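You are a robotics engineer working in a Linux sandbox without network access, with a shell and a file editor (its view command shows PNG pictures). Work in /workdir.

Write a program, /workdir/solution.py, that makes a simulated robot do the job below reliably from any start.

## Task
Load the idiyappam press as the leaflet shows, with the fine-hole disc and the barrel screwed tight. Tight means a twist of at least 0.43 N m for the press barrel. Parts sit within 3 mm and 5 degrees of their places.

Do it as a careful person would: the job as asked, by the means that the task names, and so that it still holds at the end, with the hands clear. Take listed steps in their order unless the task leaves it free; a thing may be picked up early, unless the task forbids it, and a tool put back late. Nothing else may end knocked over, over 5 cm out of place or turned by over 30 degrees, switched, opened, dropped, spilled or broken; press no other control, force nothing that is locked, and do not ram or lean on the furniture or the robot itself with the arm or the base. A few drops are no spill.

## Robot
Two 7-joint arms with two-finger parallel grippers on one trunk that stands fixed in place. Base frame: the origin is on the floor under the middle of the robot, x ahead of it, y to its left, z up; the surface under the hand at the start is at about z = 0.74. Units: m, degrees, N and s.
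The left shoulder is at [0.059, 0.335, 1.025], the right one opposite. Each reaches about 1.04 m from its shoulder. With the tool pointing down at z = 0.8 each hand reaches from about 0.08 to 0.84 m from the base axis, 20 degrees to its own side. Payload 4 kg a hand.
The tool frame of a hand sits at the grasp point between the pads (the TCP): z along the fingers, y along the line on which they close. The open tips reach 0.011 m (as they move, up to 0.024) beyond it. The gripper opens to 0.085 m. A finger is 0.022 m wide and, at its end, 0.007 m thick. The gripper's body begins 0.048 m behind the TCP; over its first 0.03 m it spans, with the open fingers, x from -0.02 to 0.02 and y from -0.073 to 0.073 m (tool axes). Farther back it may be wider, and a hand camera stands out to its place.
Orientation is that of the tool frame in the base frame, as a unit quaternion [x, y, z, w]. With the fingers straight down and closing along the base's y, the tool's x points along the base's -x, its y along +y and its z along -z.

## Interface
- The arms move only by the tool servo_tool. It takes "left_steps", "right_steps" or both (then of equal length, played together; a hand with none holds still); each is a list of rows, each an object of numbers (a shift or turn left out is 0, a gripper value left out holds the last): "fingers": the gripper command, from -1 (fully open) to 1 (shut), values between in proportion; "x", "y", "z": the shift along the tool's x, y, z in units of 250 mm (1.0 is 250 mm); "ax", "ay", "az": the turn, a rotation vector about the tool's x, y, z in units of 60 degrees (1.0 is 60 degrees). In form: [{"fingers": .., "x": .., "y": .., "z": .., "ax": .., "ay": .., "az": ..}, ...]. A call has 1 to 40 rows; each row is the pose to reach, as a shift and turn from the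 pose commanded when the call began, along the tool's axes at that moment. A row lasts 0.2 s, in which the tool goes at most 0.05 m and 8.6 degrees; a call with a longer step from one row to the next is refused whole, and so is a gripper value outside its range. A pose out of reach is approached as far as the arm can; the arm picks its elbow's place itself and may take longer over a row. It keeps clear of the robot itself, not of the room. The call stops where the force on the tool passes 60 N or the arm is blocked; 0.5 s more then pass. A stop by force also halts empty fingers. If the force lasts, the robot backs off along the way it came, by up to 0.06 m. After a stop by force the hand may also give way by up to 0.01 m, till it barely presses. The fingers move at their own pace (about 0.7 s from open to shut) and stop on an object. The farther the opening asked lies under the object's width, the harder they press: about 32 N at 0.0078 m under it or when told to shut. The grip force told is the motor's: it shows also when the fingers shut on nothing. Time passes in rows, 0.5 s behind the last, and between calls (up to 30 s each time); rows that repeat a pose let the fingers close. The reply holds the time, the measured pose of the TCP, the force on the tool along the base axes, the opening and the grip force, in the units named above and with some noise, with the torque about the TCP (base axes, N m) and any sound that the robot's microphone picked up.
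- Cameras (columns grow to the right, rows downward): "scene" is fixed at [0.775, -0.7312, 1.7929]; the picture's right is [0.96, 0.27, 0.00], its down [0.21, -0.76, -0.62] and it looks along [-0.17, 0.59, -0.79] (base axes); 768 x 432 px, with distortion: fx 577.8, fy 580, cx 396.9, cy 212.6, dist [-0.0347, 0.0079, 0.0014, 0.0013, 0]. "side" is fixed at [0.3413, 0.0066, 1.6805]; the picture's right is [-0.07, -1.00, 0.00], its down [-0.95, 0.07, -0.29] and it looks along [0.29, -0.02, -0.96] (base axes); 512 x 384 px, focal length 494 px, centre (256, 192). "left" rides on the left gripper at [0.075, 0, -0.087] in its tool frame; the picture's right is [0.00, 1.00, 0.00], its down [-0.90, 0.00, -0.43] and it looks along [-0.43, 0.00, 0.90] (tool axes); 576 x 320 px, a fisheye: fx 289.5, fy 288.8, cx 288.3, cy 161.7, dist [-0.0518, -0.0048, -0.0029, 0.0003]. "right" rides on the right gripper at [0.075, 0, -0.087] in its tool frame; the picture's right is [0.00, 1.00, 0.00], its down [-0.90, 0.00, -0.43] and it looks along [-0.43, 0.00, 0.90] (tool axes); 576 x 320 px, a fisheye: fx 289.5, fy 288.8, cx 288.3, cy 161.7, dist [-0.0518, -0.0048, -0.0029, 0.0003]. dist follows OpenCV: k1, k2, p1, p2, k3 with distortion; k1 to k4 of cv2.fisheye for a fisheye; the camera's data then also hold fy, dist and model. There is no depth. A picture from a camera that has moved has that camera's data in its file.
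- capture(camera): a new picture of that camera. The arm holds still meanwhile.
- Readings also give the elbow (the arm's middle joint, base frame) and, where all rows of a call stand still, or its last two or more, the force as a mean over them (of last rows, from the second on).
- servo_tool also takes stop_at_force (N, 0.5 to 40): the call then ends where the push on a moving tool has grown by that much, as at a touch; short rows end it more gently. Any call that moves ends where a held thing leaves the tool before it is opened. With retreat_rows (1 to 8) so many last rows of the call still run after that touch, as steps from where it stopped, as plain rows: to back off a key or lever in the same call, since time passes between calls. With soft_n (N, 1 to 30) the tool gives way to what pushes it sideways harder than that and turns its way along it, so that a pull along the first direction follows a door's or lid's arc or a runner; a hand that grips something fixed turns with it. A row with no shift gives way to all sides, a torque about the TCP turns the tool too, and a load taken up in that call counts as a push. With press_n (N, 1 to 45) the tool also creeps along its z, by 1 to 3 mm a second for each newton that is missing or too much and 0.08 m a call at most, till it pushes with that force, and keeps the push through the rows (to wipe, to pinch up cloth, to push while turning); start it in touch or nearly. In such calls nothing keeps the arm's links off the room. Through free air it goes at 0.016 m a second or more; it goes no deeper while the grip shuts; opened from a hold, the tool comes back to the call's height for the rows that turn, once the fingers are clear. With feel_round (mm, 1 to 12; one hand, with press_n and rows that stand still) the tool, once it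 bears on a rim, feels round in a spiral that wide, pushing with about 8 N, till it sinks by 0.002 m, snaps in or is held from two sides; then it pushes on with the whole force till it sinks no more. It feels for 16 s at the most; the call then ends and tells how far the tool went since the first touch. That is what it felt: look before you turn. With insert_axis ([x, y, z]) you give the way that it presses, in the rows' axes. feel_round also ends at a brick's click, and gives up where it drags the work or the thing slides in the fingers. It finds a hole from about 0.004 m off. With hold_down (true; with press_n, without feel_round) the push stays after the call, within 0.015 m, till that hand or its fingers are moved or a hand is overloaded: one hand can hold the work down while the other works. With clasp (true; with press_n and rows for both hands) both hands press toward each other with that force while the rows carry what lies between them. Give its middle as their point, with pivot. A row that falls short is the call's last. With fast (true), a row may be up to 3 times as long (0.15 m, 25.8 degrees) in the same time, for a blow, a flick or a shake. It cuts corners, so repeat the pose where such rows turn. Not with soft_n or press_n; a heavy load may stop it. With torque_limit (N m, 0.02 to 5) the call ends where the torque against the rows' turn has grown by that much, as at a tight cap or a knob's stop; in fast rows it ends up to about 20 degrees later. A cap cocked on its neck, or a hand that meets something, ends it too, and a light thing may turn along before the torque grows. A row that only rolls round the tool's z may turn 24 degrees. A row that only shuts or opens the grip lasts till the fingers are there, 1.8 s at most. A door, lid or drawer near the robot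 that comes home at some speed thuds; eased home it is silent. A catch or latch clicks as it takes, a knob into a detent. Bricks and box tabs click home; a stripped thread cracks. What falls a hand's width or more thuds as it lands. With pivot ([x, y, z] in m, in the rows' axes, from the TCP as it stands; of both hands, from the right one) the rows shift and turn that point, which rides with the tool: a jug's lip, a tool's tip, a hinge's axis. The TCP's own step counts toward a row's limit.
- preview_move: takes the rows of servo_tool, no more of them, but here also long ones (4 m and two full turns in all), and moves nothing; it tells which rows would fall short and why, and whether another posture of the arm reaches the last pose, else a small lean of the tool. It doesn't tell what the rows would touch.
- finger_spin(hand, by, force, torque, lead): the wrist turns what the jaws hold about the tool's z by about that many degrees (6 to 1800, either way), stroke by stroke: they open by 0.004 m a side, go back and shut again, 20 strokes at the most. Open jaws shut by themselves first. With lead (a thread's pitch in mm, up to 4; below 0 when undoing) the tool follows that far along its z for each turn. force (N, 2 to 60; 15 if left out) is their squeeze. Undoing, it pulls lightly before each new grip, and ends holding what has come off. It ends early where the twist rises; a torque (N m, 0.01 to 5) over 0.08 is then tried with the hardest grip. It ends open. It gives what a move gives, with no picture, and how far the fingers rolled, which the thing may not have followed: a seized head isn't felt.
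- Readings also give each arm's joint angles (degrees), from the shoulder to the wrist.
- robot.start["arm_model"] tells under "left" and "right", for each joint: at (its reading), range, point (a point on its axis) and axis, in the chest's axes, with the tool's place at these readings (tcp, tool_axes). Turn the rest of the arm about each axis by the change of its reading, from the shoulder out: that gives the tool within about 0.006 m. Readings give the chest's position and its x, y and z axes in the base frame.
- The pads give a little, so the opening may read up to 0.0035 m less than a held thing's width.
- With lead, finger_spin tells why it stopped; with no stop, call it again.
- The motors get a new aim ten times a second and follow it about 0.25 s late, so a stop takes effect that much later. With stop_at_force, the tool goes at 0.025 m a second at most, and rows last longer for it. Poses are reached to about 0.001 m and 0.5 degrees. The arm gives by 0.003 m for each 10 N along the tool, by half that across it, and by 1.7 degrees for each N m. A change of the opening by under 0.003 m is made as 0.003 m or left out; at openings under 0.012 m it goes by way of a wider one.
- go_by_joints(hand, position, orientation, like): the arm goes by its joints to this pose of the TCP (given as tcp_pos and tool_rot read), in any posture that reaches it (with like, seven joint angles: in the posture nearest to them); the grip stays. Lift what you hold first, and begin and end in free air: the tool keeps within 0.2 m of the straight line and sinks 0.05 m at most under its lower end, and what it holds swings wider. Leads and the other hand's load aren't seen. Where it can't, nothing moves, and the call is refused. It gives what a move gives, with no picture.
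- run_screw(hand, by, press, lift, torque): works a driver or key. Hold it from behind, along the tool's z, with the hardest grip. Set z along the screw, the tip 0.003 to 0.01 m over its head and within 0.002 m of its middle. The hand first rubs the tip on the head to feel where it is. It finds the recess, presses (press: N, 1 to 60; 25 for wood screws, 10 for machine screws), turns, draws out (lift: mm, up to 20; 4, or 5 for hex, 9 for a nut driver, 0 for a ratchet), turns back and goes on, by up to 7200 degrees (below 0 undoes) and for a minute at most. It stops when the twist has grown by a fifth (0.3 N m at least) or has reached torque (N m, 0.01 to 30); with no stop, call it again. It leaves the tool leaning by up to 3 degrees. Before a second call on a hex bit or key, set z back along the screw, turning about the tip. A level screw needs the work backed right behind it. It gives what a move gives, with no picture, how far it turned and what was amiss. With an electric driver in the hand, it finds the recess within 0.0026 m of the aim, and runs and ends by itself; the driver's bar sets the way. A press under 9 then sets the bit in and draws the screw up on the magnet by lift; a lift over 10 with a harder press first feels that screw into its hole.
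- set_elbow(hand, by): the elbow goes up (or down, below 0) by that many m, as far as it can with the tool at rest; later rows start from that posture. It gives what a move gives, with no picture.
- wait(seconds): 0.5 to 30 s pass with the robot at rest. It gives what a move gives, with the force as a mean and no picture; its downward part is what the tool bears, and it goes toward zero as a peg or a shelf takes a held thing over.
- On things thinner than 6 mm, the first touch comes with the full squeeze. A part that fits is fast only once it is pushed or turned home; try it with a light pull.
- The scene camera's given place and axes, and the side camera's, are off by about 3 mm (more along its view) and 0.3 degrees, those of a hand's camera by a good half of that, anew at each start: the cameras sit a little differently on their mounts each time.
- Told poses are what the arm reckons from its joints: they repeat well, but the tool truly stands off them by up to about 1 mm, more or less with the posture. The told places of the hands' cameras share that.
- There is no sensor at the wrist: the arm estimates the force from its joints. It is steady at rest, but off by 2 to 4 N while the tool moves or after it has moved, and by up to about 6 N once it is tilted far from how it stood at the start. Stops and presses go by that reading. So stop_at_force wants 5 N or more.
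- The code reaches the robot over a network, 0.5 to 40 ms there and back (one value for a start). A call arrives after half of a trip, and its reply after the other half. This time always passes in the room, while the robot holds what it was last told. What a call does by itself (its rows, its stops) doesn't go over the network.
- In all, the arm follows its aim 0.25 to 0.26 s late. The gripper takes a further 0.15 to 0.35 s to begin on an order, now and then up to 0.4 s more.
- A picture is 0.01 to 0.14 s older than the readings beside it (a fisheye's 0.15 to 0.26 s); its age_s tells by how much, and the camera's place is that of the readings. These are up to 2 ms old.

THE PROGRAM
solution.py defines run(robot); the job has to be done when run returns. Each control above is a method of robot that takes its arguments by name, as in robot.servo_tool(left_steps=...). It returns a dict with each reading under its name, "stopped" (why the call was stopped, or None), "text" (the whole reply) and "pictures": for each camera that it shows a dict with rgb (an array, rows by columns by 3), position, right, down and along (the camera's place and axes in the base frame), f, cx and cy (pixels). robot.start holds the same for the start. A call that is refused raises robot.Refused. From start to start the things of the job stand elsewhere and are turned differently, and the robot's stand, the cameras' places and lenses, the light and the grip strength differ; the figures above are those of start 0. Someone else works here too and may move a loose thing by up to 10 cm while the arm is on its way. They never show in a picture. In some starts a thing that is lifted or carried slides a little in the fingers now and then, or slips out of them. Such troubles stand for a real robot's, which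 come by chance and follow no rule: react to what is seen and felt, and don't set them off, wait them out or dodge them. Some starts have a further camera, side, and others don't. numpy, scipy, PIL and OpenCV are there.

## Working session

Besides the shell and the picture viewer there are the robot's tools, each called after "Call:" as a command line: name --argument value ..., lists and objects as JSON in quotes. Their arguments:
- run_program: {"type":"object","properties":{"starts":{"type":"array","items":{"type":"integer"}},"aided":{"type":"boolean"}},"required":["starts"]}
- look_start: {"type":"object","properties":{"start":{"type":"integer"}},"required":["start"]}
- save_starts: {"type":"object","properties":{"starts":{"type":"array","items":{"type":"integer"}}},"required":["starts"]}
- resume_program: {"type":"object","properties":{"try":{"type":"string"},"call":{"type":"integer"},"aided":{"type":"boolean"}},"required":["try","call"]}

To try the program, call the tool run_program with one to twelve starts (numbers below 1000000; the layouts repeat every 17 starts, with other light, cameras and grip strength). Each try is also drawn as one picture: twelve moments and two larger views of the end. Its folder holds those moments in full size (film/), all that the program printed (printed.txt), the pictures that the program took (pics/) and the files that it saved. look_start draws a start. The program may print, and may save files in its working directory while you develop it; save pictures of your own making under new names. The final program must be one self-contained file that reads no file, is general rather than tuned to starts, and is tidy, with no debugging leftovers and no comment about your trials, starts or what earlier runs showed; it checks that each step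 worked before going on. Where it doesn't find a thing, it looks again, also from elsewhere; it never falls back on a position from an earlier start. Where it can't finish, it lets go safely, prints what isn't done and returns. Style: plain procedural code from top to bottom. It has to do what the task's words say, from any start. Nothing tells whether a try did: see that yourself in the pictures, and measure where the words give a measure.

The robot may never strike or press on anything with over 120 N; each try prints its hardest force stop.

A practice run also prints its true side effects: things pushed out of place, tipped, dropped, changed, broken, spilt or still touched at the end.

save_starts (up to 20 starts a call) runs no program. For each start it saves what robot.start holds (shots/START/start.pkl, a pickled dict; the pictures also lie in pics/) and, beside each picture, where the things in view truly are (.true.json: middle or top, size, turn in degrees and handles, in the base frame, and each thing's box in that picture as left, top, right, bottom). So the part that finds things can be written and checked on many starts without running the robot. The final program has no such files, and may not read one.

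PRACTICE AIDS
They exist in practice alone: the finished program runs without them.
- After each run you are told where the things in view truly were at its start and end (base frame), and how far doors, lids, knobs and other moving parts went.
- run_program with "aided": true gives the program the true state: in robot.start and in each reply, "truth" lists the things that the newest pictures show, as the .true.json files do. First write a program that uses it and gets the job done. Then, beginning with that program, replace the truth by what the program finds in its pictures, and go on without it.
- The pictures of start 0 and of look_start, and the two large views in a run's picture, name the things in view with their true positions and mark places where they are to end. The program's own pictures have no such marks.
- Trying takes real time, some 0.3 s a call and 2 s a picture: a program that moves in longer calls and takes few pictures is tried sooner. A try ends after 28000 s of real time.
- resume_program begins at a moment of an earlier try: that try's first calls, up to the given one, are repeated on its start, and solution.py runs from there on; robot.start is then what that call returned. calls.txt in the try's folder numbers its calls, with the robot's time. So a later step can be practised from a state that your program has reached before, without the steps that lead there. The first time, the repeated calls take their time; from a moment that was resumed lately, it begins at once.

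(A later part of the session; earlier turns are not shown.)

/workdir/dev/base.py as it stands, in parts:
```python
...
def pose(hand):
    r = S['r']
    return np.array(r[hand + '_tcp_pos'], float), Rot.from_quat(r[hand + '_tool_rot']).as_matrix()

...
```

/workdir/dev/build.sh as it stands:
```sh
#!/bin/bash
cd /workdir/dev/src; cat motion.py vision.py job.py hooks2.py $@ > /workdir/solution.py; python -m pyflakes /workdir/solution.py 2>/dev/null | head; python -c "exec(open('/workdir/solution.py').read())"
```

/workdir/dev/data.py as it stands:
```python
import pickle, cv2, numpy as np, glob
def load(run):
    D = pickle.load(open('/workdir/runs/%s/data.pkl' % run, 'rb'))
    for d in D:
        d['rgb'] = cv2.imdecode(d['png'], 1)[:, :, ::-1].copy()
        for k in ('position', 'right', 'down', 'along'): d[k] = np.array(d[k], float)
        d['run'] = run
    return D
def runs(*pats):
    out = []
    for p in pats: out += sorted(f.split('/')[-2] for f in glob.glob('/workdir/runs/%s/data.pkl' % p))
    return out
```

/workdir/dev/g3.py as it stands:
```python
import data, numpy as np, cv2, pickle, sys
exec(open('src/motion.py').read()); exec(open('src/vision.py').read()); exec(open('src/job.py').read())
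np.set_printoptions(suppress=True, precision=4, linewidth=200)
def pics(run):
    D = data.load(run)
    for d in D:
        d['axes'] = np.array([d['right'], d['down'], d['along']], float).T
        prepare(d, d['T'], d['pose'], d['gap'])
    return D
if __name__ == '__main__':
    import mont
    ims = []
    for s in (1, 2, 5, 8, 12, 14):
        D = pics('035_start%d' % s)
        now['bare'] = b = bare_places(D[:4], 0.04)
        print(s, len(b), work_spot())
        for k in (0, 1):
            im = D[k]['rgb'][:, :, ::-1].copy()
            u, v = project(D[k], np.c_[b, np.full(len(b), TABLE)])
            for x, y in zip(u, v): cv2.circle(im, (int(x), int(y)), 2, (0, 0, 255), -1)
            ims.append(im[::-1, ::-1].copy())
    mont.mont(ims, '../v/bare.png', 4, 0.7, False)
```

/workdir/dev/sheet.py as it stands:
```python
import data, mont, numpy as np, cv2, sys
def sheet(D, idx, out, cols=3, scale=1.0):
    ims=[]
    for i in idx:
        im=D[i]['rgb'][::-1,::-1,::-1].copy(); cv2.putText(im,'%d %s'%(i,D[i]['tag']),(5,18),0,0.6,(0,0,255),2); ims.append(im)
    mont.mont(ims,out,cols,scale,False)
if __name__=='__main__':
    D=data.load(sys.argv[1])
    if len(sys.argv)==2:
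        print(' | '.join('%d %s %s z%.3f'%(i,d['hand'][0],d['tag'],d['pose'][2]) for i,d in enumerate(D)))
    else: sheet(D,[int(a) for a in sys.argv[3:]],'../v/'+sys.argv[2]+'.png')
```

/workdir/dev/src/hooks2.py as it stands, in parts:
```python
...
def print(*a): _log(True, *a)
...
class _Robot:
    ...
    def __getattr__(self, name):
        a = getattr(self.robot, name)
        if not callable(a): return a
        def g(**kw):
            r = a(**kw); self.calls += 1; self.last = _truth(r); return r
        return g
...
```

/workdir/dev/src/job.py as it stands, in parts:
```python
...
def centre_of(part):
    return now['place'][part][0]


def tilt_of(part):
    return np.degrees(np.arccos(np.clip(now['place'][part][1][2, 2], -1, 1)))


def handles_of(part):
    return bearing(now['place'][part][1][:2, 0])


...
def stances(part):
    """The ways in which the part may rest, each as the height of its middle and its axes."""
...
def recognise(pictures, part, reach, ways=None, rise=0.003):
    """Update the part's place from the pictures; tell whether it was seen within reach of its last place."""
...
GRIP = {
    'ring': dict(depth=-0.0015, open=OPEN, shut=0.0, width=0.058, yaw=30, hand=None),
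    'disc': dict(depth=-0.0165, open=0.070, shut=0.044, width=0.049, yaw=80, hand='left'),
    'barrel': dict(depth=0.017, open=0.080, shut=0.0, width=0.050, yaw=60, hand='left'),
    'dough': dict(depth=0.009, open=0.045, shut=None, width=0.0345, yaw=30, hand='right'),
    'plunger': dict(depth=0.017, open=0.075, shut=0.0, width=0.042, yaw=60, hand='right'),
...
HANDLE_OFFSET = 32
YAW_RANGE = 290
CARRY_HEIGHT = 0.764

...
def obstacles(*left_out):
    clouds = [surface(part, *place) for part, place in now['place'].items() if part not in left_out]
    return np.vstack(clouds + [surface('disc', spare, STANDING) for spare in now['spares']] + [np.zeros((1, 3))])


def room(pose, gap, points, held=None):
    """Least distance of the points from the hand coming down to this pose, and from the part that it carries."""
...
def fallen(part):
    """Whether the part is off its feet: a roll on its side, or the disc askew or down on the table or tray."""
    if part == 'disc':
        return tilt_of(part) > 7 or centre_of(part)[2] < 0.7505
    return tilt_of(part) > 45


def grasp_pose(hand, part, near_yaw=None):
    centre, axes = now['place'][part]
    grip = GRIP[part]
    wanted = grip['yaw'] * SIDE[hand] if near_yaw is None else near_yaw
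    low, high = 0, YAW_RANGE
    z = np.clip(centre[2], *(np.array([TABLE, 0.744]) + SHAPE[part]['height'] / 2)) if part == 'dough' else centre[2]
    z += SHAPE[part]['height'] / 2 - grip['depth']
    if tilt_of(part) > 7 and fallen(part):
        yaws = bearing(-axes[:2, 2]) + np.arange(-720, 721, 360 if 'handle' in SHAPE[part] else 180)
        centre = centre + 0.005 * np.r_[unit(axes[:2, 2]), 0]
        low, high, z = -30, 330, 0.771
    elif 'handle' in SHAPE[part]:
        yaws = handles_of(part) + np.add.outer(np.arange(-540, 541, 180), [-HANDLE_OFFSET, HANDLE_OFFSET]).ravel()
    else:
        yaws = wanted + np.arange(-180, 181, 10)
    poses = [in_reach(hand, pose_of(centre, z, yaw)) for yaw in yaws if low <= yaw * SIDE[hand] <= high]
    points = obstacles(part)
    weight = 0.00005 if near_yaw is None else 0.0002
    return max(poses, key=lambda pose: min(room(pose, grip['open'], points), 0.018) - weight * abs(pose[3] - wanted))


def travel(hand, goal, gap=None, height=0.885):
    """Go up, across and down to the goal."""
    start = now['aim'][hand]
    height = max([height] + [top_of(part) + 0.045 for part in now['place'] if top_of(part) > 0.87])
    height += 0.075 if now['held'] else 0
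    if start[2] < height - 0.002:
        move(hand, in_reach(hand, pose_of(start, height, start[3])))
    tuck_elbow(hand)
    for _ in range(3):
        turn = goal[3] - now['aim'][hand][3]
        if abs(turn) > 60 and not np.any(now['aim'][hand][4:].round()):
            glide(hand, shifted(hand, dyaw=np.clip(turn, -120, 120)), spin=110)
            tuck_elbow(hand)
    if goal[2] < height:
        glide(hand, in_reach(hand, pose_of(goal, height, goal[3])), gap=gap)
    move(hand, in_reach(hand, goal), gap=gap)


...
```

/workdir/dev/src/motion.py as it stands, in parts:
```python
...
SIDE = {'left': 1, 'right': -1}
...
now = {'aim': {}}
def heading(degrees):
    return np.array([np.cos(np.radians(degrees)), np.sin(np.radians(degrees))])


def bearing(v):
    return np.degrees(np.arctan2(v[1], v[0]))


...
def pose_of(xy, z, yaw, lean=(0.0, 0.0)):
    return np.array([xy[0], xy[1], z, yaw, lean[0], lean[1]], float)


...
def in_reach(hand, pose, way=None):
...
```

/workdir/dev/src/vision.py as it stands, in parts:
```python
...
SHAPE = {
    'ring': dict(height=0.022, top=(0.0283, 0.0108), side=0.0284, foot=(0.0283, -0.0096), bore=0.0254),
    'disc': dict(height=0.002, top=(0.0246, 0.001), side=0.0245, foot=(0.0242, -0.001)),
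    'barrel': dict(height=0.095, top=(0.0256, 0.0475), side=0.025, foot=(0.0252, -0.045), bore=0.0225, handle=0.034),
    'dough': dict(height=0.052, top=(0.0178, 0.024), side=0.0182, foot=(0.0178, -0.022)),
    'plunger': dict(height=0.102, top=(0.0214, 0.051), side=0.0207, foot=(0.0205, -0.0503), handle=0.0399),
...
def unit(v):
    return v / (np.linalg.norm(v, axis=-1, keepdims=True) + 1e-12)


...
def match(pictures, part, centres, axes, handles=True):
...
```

View /workdir/v/bare.png

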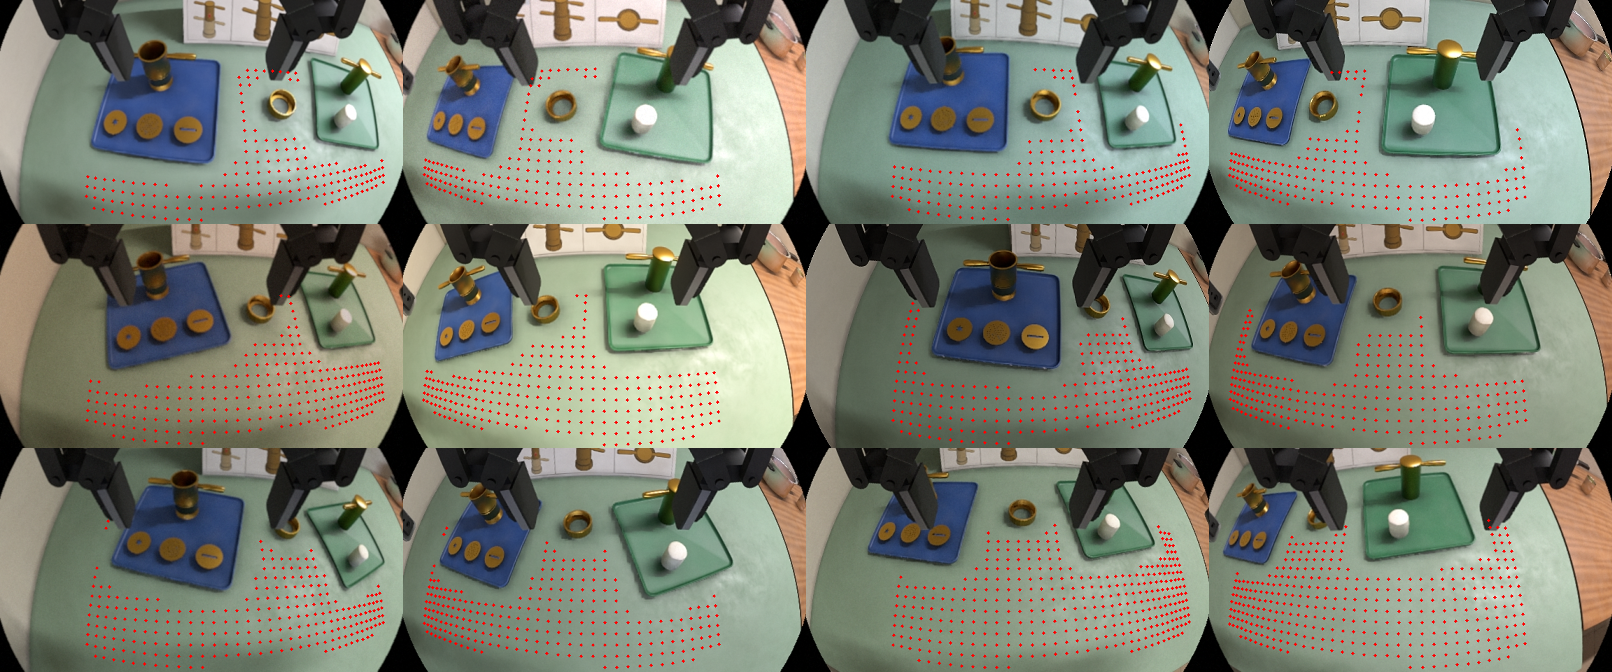

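```bash
cd /workdir/dev; cat > g4.py <<'E'
from g3 import *
import g3, time
def st(D, i): now.update(pickle.loads(D[i]['state']))
D = pics('035_start14')
for i in range(71, len(D)): print(i, D[i]['tag'], D[i]['pose'], {k: D[i]['all_truth']['dough'].get(k) for k in ('centre', 'tilt', 'yaw')})
for pair in ((73, 74), (75, 76), (77, 78)):
    st(D, pair[0]); t = time.time()
    ok = recognise([D[i] for i in pair], 'dough', 0.14, stances('dough'))
    print(pair, ok, centre_of('dough'), tilt_of('dough'), bearing(now['place']['dough'][1][:2, 2]), match([D[i] for i in pair], 'dough', *now['place']['dough']), time.time() - t)
D = pics('035_start12')
for i in range(28, len(D)): print(i, D[i]['tag'], D[i]['pose'], {k: D[i]['all_truth']['disc'].get(k) for k in ('centre', 'tilt', 'yaw')})
for pair in ((29, 30), (31, 32), (33, 34)):
    st(D, pair[0]); t = time.time()
    ok = recognise([D[i] for i in pair], 'disc', 0.14, stances('disc'))
    print(pair, ok, centre_of('disc'), tilt_of('disc'), bearing(now['place']['disc'][1][:2, 2]), match([D[i] for i in pair], 'disc', *now['place']['disc']), time.time() - t)
E
python g4.py
```

```text
71 still_held<still_held<shift_held<carry [  0.597   -0.0772   0.8239 -29.7964   0.3323  -0.0884] {'centre': [0.601, -0.077, 0.776], 'tilt': 14, 'yaw': -75.0}
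72 view<find<pick<load_dough [  0.6253  -0.0929   0.8858 -29.7964   0.0589   0.2216] {'centre': [0.641, -0.072, 0.763], 'tilt': 86, 'yaw': -82.0}
73 hunt<find<pick<load_dough [  0.6151  -0.0758   0.9706 -10.2125   0.1345   0.2181] {'centre': [0.641, -0.072, 0.763], 'tilt': 86, 'yaw': -82.0}
74 hunt<find<pick<load_dough [  0.5752  -0.0153   1.0006 -10.2125   0.1243   0.1039] {'centre': [0.641, -0.072, 0.763], 'tilt': 86, 'yaw': -82.0}
75 hunt<find<pick<load_dough [  0.6356  -0.1355   1.0205 -10.0983   0.0101   0.1142] {'centre': [0.641, -0.072, 0.763], 'tilt': 86, 'yaw': -82.0}
76 hunt<find<pick<load_dough [ 0.5154 -0.0752  1.0504 -9.7558  0.3329 -0.1435] {'centre': [0.641, -0.072, 0.763], 'tilt': 86, 'yaw': -82.0}
77 view<find<pick<load_dough [  0.6608  -0.0921   0.8854 -29.9071   0.1623  -0.2806] {'centre': [0.641, -0.072, 0.763], 'tilt': 86, 'yaw': -82.0}
78 pick<load_dough [  0.6302  -0.0719   0.8257 -29.7964   0.0518  -0.251 ] {'centre': [0.641, -0.072, 0.763], 'tilt': 86, 'yaw': -82.0}
79 view<find<pick<load_dough [  0.6611  -0.0897   0.8855 -29.9071   0.1623  -0.2806] {'centre': [0.641, -0.072, 0.763], 'tilt': 86, 'yaw': -82.0}
80 pick<load_dough [  0.6315  -0.0699   0.8241 -29.9071  -0.2215   0.0591] {'centre': [0.641, -0.072, 0.763], 'tilt': 86, 'yaw': -82.0}
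81 view<find<pick<load_dough [  0.6609  -0.088    0.8847 -29.9071  -0.3618  -0.022 ] {'centre': [0.641, -0.072, 0.763], 'tilt': 86, 'yaw': -82.0}
82 pick<load_dough [  0.6304  -0.0701   0.8228 -29.7964  -0.1108   0.0295] {'centre': [0.641, -0.072, 0.763], 'tilt': 86, 'yaw': -82.0}
83 view<find<pick<load_dough [  0.6612  -0.0886   0.8849 -29.7964  -0.1108   0.0295] {'centre': [0.641, -0.072, 0.763], 'tilt': 86, 'yaw': -82.0}
84 pick<load_dough [  0.6316  -0.0704   0.8231 -29.7964  -0.1108   0.0295] {'centre': [0.641, -0.072, 0.763], 'tilt': 86, 'yaw': -82.0}
85 view<find<pick<load_dough [  0.6615  -0.0889   0.885  -29.7964  -0.1108   0.0295] {'centre': [0.641, -0.072, 0.763], 'tilt': 86, 'yaw': -82.0}
86 pick<load_dough [  0.6301  -0.0709   0.823  -29.7964  -0.1108   0.0295] {'centre': [0.641, -0.072, 0.763], 'tilt': 86, 'yaw': -82.0}
(73, 74) True [ 0.638  -0.072   0.7673] 90.0 4.617405619618495 0.9177392063429579 0.8236608505249023
(75, 76) True [ 0.6376 -0.0729  0.7672] 90.0 6.936489519020203 0.9717528792098165 1.018669605255127
(77, 78) True [ 0.6398 -0.0716  0.7653] 90.0 -176.60223752603727 0.970055558100468 0.779217004776001
28 still_held<still_held<shift_held<carry [ 0.5344  0.1893  0.7878 60.1006  0.1721 -0.2974] {'centre': [0.539, 0.187, 0.749], 'tilt': 19, 'yaw': -83.0}
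29 view<find<pick<load_disc [ 0.5401  0.2236  0.8846 80.1834 -0.1615  0.0139] {'centre': [0.539, 0.187, 0.749], 'tilt': 19, 'yaw': -83.0}
30 pick<load_disc [ 0.5406  0.1889  0.7768 80.1834 -0.1615  0.0139] {'centre': [0.539, 0.187, 0.749], 'tilt': 19, 'yaw': -83.0}
31 view<find<pick<load_disc [ 0.5456  0.2237  0.8848 80.1834  0.2491  0.0599] {'centre': [0.54, 0.187, 0.749], 'tilt': 20, 'yaw': -83.0}
32 pick<load_disc [ 0.5402  0.1898  0.7764 80.1834  0.2491  0.0599] {'centre': [0.54, 0.187, 0.749], 'tilt': 20, 'yaw': -83.0}
33 view<find<pick<load_disc [ 0.5463  0.2254  0.8848 80.1834  0.1753  0.1476] {'centre': [0.536, 0.188, 0.749], 'tilt': 18, 'yaw': -83.0}
34 pick<load_disc [ 0.5364  0.1909  0.7756 80.1834  0.0277  0.3229] {'centre': [0.536, 0.188, 0.749], 'tilt': 18, 'yaw': -83.0}
35 view<find<pick<load_disc [ 0.5426  0.2257  0.8854 80.1834 -0.0738  0.0877] {'centre': [0.535, 0.188, 0.75], 'tilt': 20, 'yaw': -83.0}
36 pick<load_disc [ 0.536   0.1895  0.776  80.0219 -0.2351  0.1019] {'centre': [0.535, 0.188, 0.75], 'tilt': 20, 'yaw': -83.0}
37 view<find<pick<load_disc [ 0.5423  0.2244  0.8854 80.1834  0.0139  0.1615] {'centre': [0.535, 0.188, 0.75], 'tilt': 20, 'yaw': -83.0}
38 pick<load_disc [ 0.536   0.1917  0.7768 80.1834  0.0139  0.1615] {'centre': [0.535, 0.188, 0.75], 'tilt': 20, 'yaw': -83.0}
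(29, 30) True [0.5391 0.1882 0.7503] 19.44140247013113 167.93625042119135 1.0 0.33743739128112793
(31, 32) True [0.54   0.1889 0.7495] 19.875730173768453 170.697531451388 1.0 0.2820286750793457
(33, 34) True [0.5353 0.1901 0.7485] 18.24189994275736 170.6486562504896 1.0 0.24211835861206055
```

```bash
cd /workdir/dev; python - <<'E'
p='src/job.py'; s=open(p).read()
old=s[s.index("def grasp_pose("):s.index("def travel(")]
new='''def grasp_pose(hand, part, near_yaw=None):
    """The way of taking the part that leaves the hand most room."""
    centre, axes = now['place'][part]
    grip, shape = GRIP[part], SHAPE[part]
    wanted = grip['yaw'] * SIDE[hand] if near_yaw is None else near_yaw
    middle = np.clip(centre[2], 0.766, 0.770) if part == 'dough' else centre[2]
    if tilt_of(part) > 7 and fallen(part):
        yaws = bearing(-axes[:2, 2]) + np.arange(-720, 721, 360 if 'handle' in shape else 180)
        poses = [pose_of(centre[:2] + 0.006 * (unit(axes[:2, 2]) if part == 'disc' else -heading(yaw)), 0.771, yaw)
                 for yaw in yaws if -30 <= yaw * SIDE[hand] <= 330]
    else:
        yaws = wanted + np.arange(-180, 181, 10)
        if 'handle' in shape:
            yaws = handles_of(part) + np.add.outer(np.arange(-540, 541, 180), [-HANDLE_OFFSET, HANDLE_OFFSET]).ravel()
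        poses = [pose_of(centre, middle + shape['height'] / 2 - grip['depth'], yaw) for yaw in yaws if 0 <= yaw * SIDE[hand] <= 290]
    points = obstacles(part)
    weight = 0.00005 if near_yaw is None else 0.0002
    return max((in_reach(hand, pose) for pose in poses),
               key=lambda pose: min(room(pose, grip['open'], points), 0.018) - weight * abs(pose[3] - wanted))


'''
s=s.replace(old,new).replace("YAW_RANGE = 290\n","")
open(p,'w').write(s)
E
./build.sh
```

```text
(no output)
```

Call:
run_program --starts '[100,101,102,103,104,105]' --aided true

```text
start 100: the program ran to its end; ended at 120 s after 87 calls; force stops 0; side effects: none; picture: runs/039_start100/film.png
truly, at the start (base frame, m): press ring middle [0.684, 0.081, 0.751], turned -100.0 degrees; fine-hole disc middle [0.645, 0.326, 0.757], turned -95.0 degrees; dough roll middle [0.642, -0.075, 0.77], turned -87.0 degrees; press plunger middle [0.744, -0.11, 0.795], turned -87.0 degrees; press barrel middle [0.749, 0.317, 0.791], turned -95.0 degrees; star disc middle [0.651, 0.396, 0.757], turned -95.0 degrees; slot disc middle [0.639, 0.257, 0.757], turned -95.0 degrees; blue tray middle [0.699, 0.322, 0.748], turned -95.0 degrees; green tray middle [0.699, -0.112, 0.745], turned -87.0 degrees
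truly, at the end (base frame, m): press ring middle [0.451, -0.002, 0.751], turned -100.0 degrees; fine-hole disc middle [0.645, 0.326, 0.757], turned -95.0 degrees; dough roll middle [0.642, -0.075, 0.77], turned -87.0 degrees; press plunger middle [0.744, -0.11, 0.795], turned -87.0 degrees; press barrel middle [0.749, 0.317, 0.791], turned -95.0 degrees; slot disc middle [0.639, 0.257, 0.757], turned -95.0 degrees; blue tray middle [0.699, 0.322, 0.748], turned -95.0 degrees; star disc middle [0.651, 0.396, 0.757], turned -95.0 degrees; leaflet middle [0.959, 0.058, 0.873], turned -93.0 degrees; green tray middle [0.699, -0.112, 0.745], turned -87.0 degrees
 108.7 call 75 hunt left disc from find<pick<load<load_disc
py", line 668, in pick
    above = find(hand, part, gap=grip['open'])
  File "solution.py", line 466, in find
    hunt(hand, part)
    ~~~~^^^^^^^^^^^^
  File "solution.py", line 1213, in g
    return f(*a, **k)
  File "solution.py", line 451, in hunt
    raise RuntimeError(f'the {part} is not to be found')
RuntimeError: the disc is not to be found

During handling of the above exception, another exception occurred:

Traceback (most recent call last):
  File "solution.py", line 1221, in run
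    (globals().get('experiment') or _run)(_Robot(robot))
    ~~~~~~~~~~~~~~~~~~~~~~~~~~~~~~~~~~~~~^^^^^^^^^^^^^^^
  File "solution.py", line 1129, in run
    except (RuntimeError, robot.Refused) as reason:
TypeError: catching classes that do not inherit from BaseException is not allowed

END 120 s, 87 calls, 32 pictures

start 101: the program ran to its end; ended at 465 s after 340 calls; force stops 0; side effects: none; picture: runs/039_start101/film.png
truly, at the start (base frame, m): press ring middle [0.568, 0.011, 0.751], turned -83.0 degrees; fine-hole disc middle [0.552, 0.23, 0.757], turned -87.0 degrees; dough roll middle [0.564, -0.14, 0.77], turned -93.0 degrees; press plunger middle [0.661, -0.186, 0.795], turned -93.0 degrees; press barrel middle [0.657, 0.236, 0.791], turned -87.0 degrees; slot disc middle [0.556, 0.16, 0.757], turned -87.0 degrees; star disc middle [0.549, 0.3, 0.757], turned -87.0 degrees; blue tray middle [0.607, 0.233, 0.748], turned -87.0 degrees; green tray middle [0.617, -0.183, 0.745], turned -93.0 degrees; leaflet middle [0.854, 0.028, 0.873], turned -92.0 degrees
truly, at the end (base frame, m): press ring middle [0.453, -0.003, 0.751], turned 148.0 degrees; fine-hole disc middle [0.453, -0.003, 0.745], turned 94.0 degrees; dough roll middle [0.452, -0.002, 0.772], turned -92.0 degrees; press plunger middle [0.453, -0.003, 0.849], turned -49.0 degrees; press barrel middle [0.453, -0.003, 0.794], turned 129.0 degrees; star disc middle [0.549, 0.3, 0.757], turned -87.0 degrees; slot disc middle [0.556, 0.16, 0.757], turned -87.0 degrees; blue tray middle [0.607, 0.233, 0.748], turned -87.0 degrees; green tray middle [0.617, -0.183, 0.745], turned -93.0 degrees
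TWIST 0.96
The press is loaded.
END 465 s, 340 calls, 84 pictures

start 102: the program ran to its end; ended at 572 s after 410 calls; force stops 0; side effects: none; picture: runs/039_start102/film.png
truly, at the start (base frame, m): press ring middle [0.661, 0.002, 0.751], turned -84.0 degrees; fine-hole disc middle [0.603, 0.219, 0.757], turned -95.0 degrees; dough roll middle [0.621, -0.192, 0.77], turned -91.0 degrees; press plunger middle [0.72, -0.233, 0.795], turned -91.0 degrees; press barrel middle [0.707, 0.21, 0.791], turned -95.0 degrees; slot disc middle [0.597, 0.149, 0.757], turned -95.0 degrees; star disc middle [0.609, 0.289, 0.757], turned -95.0 degrees; blue tray middle [0.658, 0.214, 0.748], turned -95.0 degrees; green tray middle [0.675, -0.233, 0.745], turned -91.0 degrees
truly, at the end (base frame, m): press ring middle [0.461, 0.005, 0.751], turned -32.0 degrees; fine-hole disc middle [0.46, 0.005, 0.745], turned -12.0 degrees; dough roll middle [0.46, 0.006, 0.772], turned -93.0 degrees; press plunger middle [0.461, 0.005, 0.849], turned -49.0 degrees; press barrel middle [0.461, 0.005, 0.794], turned -50.0 degrees; star disc middle [0.609, 0.289, 0.757], turned -95.0 degrees; slot disc middle [0.597, 0.149, 0.757], turned -95.0 degrees; blue tray middle [0.658, 0.214, 0.748], turned -95.0 degrees; green tray middle [0.675, -0.233, 0.745], turned -91.0 degrees
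TWIST 0.91
   489.4 R fingers<release<load<load_dough [0.4624 0.0044 0.8715] [-30.   -2.5   1.6] err [ 0.2 -0.7  0.1] [ 0.2 -0.1 -0. ] gap 0.0425 0.1 F [0.1, 0.2, -0.3] Mz 0.12 E [ 0.31 -0.21  1.34] [ 26  41 -20  83  11  59 102]   ['heard: thud']
HELD 81 plunger False [ 0.7232 -0.2353  0.7927] err [ 1.2 -2.3 -3.3] foot err [ 2.4 -4.4] yaw err -1.1 tilt 2.7/1 m 0.92 off [-2.3 -0.1 55. ]
 507.1 call 353 put_down right plunger from load<load_plunger
 514.0 call 358 hunt right plunger from load<load_plunger
The press is loaded.
END 572 s, 410 calls, 102 pictures

start 103: the program ran to its end; ended at 593 s after 442 calls; force stops 0; side effects: none; picture: runs/039_start103/film.png
truly, at the start (base frame, m): press ring middle [0.598, -0.039, 0.751], turned -112.0 degrees; fine-hole disc middle [0.551, 0.213, 0.757], turned -95.0 degrees; dough roll middle [0.561, -0.189, 0.77], turned -102.0 degrees; press plunger middle [0.65, -0.248, 0.795], turned -102.0 degrees; press barrel middle [0.656, 0.203, 0.791], turned -95.0 degrees; slot disc middle [0.545, 0.143, 0.757], turned -95.0 degrees; star disc middle [0.557, 0.282, 0.757], turned -95.0 degrees; blue tray middle [0.606, 0.208, 0.748], turned -95.0 degrees; green tray middle [0.606, -0.239, 0.745], turned -102.0 degrees; leaflet middle [0.856, -0.051, 0.873], turned -91.0 degrees
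truly, at the end (base frame, m): press ring middle [0.45, 0.0, 0.751], turned 113.0 degrees; fine-hole disc middle [0.45, -0.001, 0.745], turned 163.0 degrees; dough roll middle [0.449, -0.001, 0.772], turned -102.0 degrees; press plunger middle [0.449, 0.0, 0.849], turned -58.0 degrees; press barrel middle [0.45, 0.0, 0.794], turned 120.0 degrees; star disc middle [0.558, 0.282, 0.757], turned -95.0 degrees; slot disc middle [0.545, 0.143, 0.757], turned -95.0 degrees; green tray middle [0.606, -0.239, 0.745], turned -102.0 degrees; blue tray middle [0.606, 0.207, 0.748], turned -95.0 degrees
 202.7 call 171 hunt left press from grip_barrel<run_down<screw_barrel
 239.3 call 193 hunt left press from grip_barrel<run_down<screw_barrel
 316.4 call 235 hunt left press from grip_barrel<run_down<screw_barrel
TWIST 0.98
 495.6 call 346 hunt right dough from pick<load<load_dough
The press is loaded.
END 593 s, 442 calls, 102 pictures

start 104: the program ran to its end; ended at 396 s after 313 calls; force stops 0; side effects: none; picture: runs/039_start104/film.png
truly, at the start (base frame, m): press ring middle [0.597, 0.052, 0.751], turned -105.0 degrees; fine-hole disc middle [0.566, 0.242, 0.757], turned -91.0 degrees; dough roll middle [0.559, -0.142, 0.77], turned -92.0 degrees; press plunger middle [0.657, -0.186, 0.795], turned -92.0 degrees; press barrel middle [0.671, 0.24, 0.791], turned -91.0 degrees; slot disc middle [0.564, 0.172, 0.757], turned -91.0 degrees; green tray middle [0.612, -0.185, 0.745], turned -92.0 degrees; star disc middle [0.567, 0.312, 0.757], turned -91.0 degrees; blue tray middle [0.621, 0.241, 0.748], turned -91.0 degrees; leaflet middle [0.866, 0.045, 0.873], turned -94.0 degrees
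truly, at the end (base frame, m): press ring middle [0.451, 0.0, 0.751], turned -105.0 degrees; fine-hole disc middle [0.47, 0.182, 0.741], turned -55.0 degrees; dough roll middle [0.559, -0.142, 0.77], turned -92.0 degrees; press plunger middle [0.657, -0.186, 0.795], turned -92.0 degrees; press barrel middle [0.662, 0.241, 0.791], turned -91.0 degrees; slot disc middle [0.556, 0.173, 0.757], turned -91.0 degrees; star disc middle [0.559, 0.313, 0.757], turned -91.0 degrees; blue tray middle [0.612, 0.242, 0.748], turned -91.0 degrees; green tray middle [0.612, -0.185, 0.745], turned -92.0 degrees
  STOP stopped in row 7 (left hand): the held thing left the tool; the commanded pose is now the measured one 
LOST 42 disc gap 0.0445 {'centre': [0.495, 0.194, 0.75], 'tilt': 21}
 166.8 call 140 put_down left disc from load<load_disc
 169.7 call 142 hunt left disc from load<load_disc
 182.2 call 154 pinch_up_disc left from close_on<pick<load<load_disc
LOST 47 disc gap 0.0484 {'centre': [0.495, 0.193, 0.75], 'tilt': 21}
 197.8 call 163 hunt left disc from pick<load<load_disc
 213.0 call 176 pinch_up_disc left from close_on<pick<load<load_disc
LOST 52 disc gap 0.0481 {'centre': [0.494, 0.192, 0.75], 'tilt': 21}
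 228.3 call 185 hunt left disc from pick<load<load_disc
 245.3 call 199 pinch_up_disc left from close_on<pick<load<load_disc
LOST 57 disc gap 0.0481 {'centre': [0.494, 0.191, 0.75], 'tilt': 21}
 261.0 call 208 hunt left disc from pick<load<load_disc
 276.2 call 221 pinch_up_disc left from close_on<pick<load<load_disc
LOST 62 disc gap 0.0481 {'centre': [0.494, 0.19, 0.75], 'tilt': 21}
 291.8 call 230 hunt left disc from pick<load<load_disc
 308.7 call 244 pinch_up_disc left from close_on<pick<load<load_disc
LOST 67 disc gap 0.0481 {'centre': [0.494, 0.189, 0.75], 'tilt': 20}
 323.8 call 253 hunt left disc from pick<load<load_disc
 338.9 call 266 pinch_up_disc left from close_on<pick<load<load_disc
 351.5 call 273 put_down left disc from pick<load<load_disc
 361.8 call 284 hunt left disc from pick<load<load_disc
 376.8 call 298 pinch_up_disc left from close_on<pick<load<load_disc
 390.1 call 306 hunt left disc from pick<load<load_disc
  load('disc', 'ring', TABLE + 0.02, TABLE + 0.03, disc_is_in)
    ~~~~^^^^^^^^^^^^^^^^^^^^^^^^^^^^^^^^^^^^^^^^^^^^^^^^^^^^^^^^
  File "solution.py", line 900, in load
    pick(hand, part)
    ~~~~^^^^^^^^^^^^
  File "solution.py", line 687, in pick
    raise RuntimeError(f'the {part} cannot be picked up')
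RuntimeError: the disc cannot be picked up

During handling of the above exception, another exception occurred:

Traceback (most recent call last):
  File "solution.py", line 1221, in run
    (globals().get('experiment') or _run)(_Robot(robot))
    ~~~~~~~~~~~~~~~~~~~~~~~~~~~~~~~~~~~~~^^^^^^^^^^^^^^^
  File "solution.py", line 1129, in run
    except (RuntimeError, robot.Refused) as reason:
TypeError: catching classes that do not inherit from BaseException is not allowed

END 396 s, 313 calls, 82 pictures

start 105: the program ran to its end; ended at 470 s after 358 calls; force stops 0; side effects: none; picture: runs/039_start105/film.png
truly, at the start (base frame, m): press ring middle [0.652, -0.071, 0.751], turned -88.0 degrees; fine-hole disc middle [0.593, 0.16, 0.757], turned -88.0 degrees; dough roll middle [0.603, -0.259, 0.77], turned -95.0 degrees; press plunger middle [0.699, -0.308, 0.795], turned -95.0 degrees; press barrel middle [0.698, 0.163, 0.791], turned -88.0 degrees; star disc middle [0.59, 0.23, 0.757], turned -88.0 degrees; slot disc middle [0.595, 0.09, 0.757], turned -88.0 degrees; blue tray middle [0.648, 0.162, 0.748], turned -88.0 degrees; green tray middle [0.654, -0.304, 0.745], turned -95.0 degrees
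truly, at the end (base frame, m): press ring middle [0.457, -0.002, 0.751], turned 135.0 degrees; fine-hole disc middle [0.456, -0.002, 0.745], turned 156.0 degrees; dough roll middle [0.457, -0.002, 0.772], turned -93.0 degrees; press plunger middle [0.457, -0.002, 0.849], turned -61.0 degrees; press barrel middle [0.457, -0.002, 0.794], turned 118.0 degrees; star disc middle [0.59, 0.23, 0.757], turned -88.0 degrees; green tray middle [0.654, -0.304, 0.745], turned -95.0 degrees; blue tray middle [0.648, 0.162, 0.748], turned -88.0 degrees; slot disc middle [0.595, 0.09, 0.757], turned -88.0 degrees
TWIST 0.83
The press is loaded.
END 470 s, 358 calls, 92 pictures
```

```bash
cd /workdir/dev; sed -i "s/        if not callable(a): return a/        if not callable(a) or name == 'Refused': return a/" src/hooks2.py; grep -E "^(SEEN|UNSEEN)" ../runs/039_start100/full.txt | grep disc | cut -c1-170; python sheet.py 039_start100; python sheet.py 039_start100 a 0 2 25 26 27 28; grep -E "^(SEEN|UNSEEN).*press" ../runs/039_start103/full.txt | cut -c1-170
```

```text
SEEN 3 disc 0.45 [0.7455 0.3169 0.7471] err [100.5  -9.1  -9.9] foot err [100.4  -9.2] yaw err -0.0 tilt 9.1/0 m 0.92 survey
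UNSEEN 25 disc 0.015 [0.7455 0.3169 0.7471] err [100.5  -9.1  -9.9] foot err [100.4  -9.2] yaw err -0.0 tilt 9.1/0 m 0.32 find<pick<load<load_disc
UNSEEN 27 disc 0.14 [0.7455 0.3169 0.7471] err [100.5  -9.1  -9.9] foot err [100.4  -9.2] yaw err -0.0 tilt 9.1/0 m 0.64 hunt<find<pick<load
UNSEEN 28 disc 0.2 [0.7455 0.3169 0.7471] err [100.5  -9.1  -9.9] foot err [100.4  -9.2] yaw err -0.0 tilt 9.1/0 m 0.53 hunt<find<pick<load
UNSEEN 29 disc 0.3 [0.7455 0.3169 0.7471] err [100.5  -9.1  -9.9] foot err [100.4  -9.2] yaw err -0.0 tilt 9.1/0 m 0.50 hunt<find<pick<load
UNSEEN 30 disc 0.4 [0.7455 0.3169 0.7471] err [100.5  -9.1  -9.9] foot err [100.4  -9.2] yaw err -0.0 tilt 9.1/0 m 0.48 hunt<find<pick<load
UNSEEN 31 disc 0.4 [0.7455 0.3169 0.7471] err [100.5  -9.1  -9.9] foot err [100.4  -9.2] yaw err -0.0 tilt 9.1/0 m 0.49 hunt<find<pick<load
0 l survey z1.000 | 1 r survey z1.000 | 2 l survey z1.039 | 3 r survey z1.040 | 4 l view<find<pick<set_ring z0.885 | 5 l pick<set_ring z0.793 | 6 l still_held<still_held<take_hold<pick z0.764 | 7 l still_held<still_held<shift_held<carry z0.789 | 8 l still_held<still_held<shift_held<carry z0.789 | 9 l still_held<still_held<shift_held<carry z0.788 | 10 l still_held<still_held<shift_held<carry z0.789 | 11 l still_held<still_held<shift_held<carry z0.789 | 12 l still_held<still_held<shift_held<carry z0.788 | 13 l still_held<still_held<shift_held<carry z0.788 | 14 l view<find<set_ring z0.886 | 15 r view<find<calibrate<calibrate z0.886 | 16 r calibrate<calibrate<check_cameras z0.831 | 17 r calibrate<calibrate<check_cameras z0.831 | 18 r calibrate<calibrate<check_cameras z0.831 | 19 r calibrate<calibrate<check_cameras z0.831 | 20 l view<find<calibrate<calibrate z0.884 | 21 l calibrate<calibrate<check_cameras z0.830 | 22 l calibrate<calibrate<check_cameras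 z0.830 | 23 l calibrate<calibrate<check_cameras z0.830 | 24 l calibrate<calibrate<check_cameras z0.830 | 25 l view<find<pick<load z0.886 | 26 l hunt<find<pick<load z0.971 | 27 l hunt<find<pick<load z1.001 | 28 l hunt<find<pick<load z1.021 | 29 l hunt<find<pick<load z1.051 | 30 l hunt<find<pick<load z1.081 | 31 l hunt<find<pick<load z1.080
SEEN 52 press 0.015 [0.4496 0.0004 0.7995] err [-0.4  1.4 -0.5] foot err [-0.4  1.4] yaw err 0.5 tilt 0.0/0 m 0.98 grip_barrel<run_down<screw_barrel
SEEN 53 press 0.015 [0.4492 0.0005 0.7991] err [-0.8  0.5  0.1] foot err [-0.8  0.5] yaw err -0.5 tilt 0.0/0 m 0.77 grip_barrel<run_down<screw_barrel
UNSEEN 54 press 0.015 [ 0.4491 -0.0003  0.7986] err [-0.9 -0.3  0.6] foot err [-0.9 -0.3] yaw err -3.0 tilt 0.0/0 m 0.55 grip_barrel<run_down<screw_barrel
SEEN 56 press 0.14 [ 0.4515 -0.0004  0.7938] err [ 1.5 -0.4 -4.2] foot err [ 1.5 -0.4] yaw err -0.4 tilt 0.0/0 m 0.89 hunt<grip_barrel<run_down<screw_barrel
SEEN 57 press 0.015 [0.4494 0.0006 0.7986] err [-0.6  0.6  0.6] foot err [-0.6  0.6] yaw err -0.5 tilt 0.0/0 m 0.79 grip_barrel<run_down<screw_barrel
UNSEEN 58 press 0.015 [ 0.4494 -0.0002  0.7974] err [-0.6 -0.2  0.4] foot err [-0.6 -0.2] yaw err -3.2 tilt 0.0/0 m 0.55 grip_barrel<run_down<screw_barrel
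SEEN 60 press 0.14 [ 0.4523 -0.0001  0.7914] err [ 2.3 -0.1 -5.6] foot err [ 2.3 -0.1] yaw err -0.4 tilt 0.0/0 m 0.89 hunt<grip_barrel<run_down<screw_barrel
SEEN 61 press 0.015 [0.4501 0.0006 0.7974] err [0.1 0.6 0.4] foot err [0.1 0.6] yaw err -0.4 tilt 0.0/0 m 0.77 grip_barrel<run_down<screw_barrel
SEEN 62 press 0.015 [0.4497 0.     0.7959] err [-0.3  0.  -0.1] foot err [-0.3  0. ] yaw err -0.4 tilt 0.0/0 m 0.79 grip_barrel<run_down<screw_barrel
SEEN 63 press 0.015 [0.4495 0.0004 0.7954] err [-0.5  0.4  0.4] foot err [-0.5  0.4] yaw err 0.1 tilt 0.0/0 m 0.78 grip_barrel<run_down<screw_barrel
UNSEEN 64 press 0.015 [ 0.4499 -0.0005  0.7944] err [-0.1 -0.5  0.4] foot err [-0.1 -0.5] yaw err -2.9 tilt 0.0/0 m 0.51 grip_barrel<run_down<screw_barrel
SEEN 66 press 0.14 [ 0.4528 -0.0002  0.7888] err [ 2.8 -0.2 -5.2] foot err [ 2.8 -0.2] yaw err 0.0 tilt 0.0/0 m 0.87 hunt<grip_barrel<run_down<screw_barrel
SEEN 67 press 0.015 [ 0.4494 -0.0002  0.7944] err [-0.6 -0.2  0.4] foot err [-0.6 -0.2] yaw err -0.0 tilt 0.0/0 m 0.78 grip_barrel<run_down<screw_barrel
SEEN 68 press 0.015 [ 0.4507 -0.0002  0.7939] err [-0.3  0.8 -0.1] foot err [-0.3  0.8] yaw err 0.0 tilt 0.0/0 m 0.78 grip_barrel<tighten<tighten<screw_barrel
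SEEN 84 press 0.012 [0.4505 0.0003 0.7935] err [ 0.5  0.3 -0.5] foot err [0.5 0.3] yaw err 0.2 tilt 0.0/0 m 0.95 bring_over<insert<load<load_dough
SEEN 99 press 0.012 [0.4502 0.0002 0.7935] err [ 0.2  0.2 -0.5] foot err [0.2 0.2] yaw err 0.2 tilt 0.0/0 m 0.95 bring_over<insert<load<load_plunger
```

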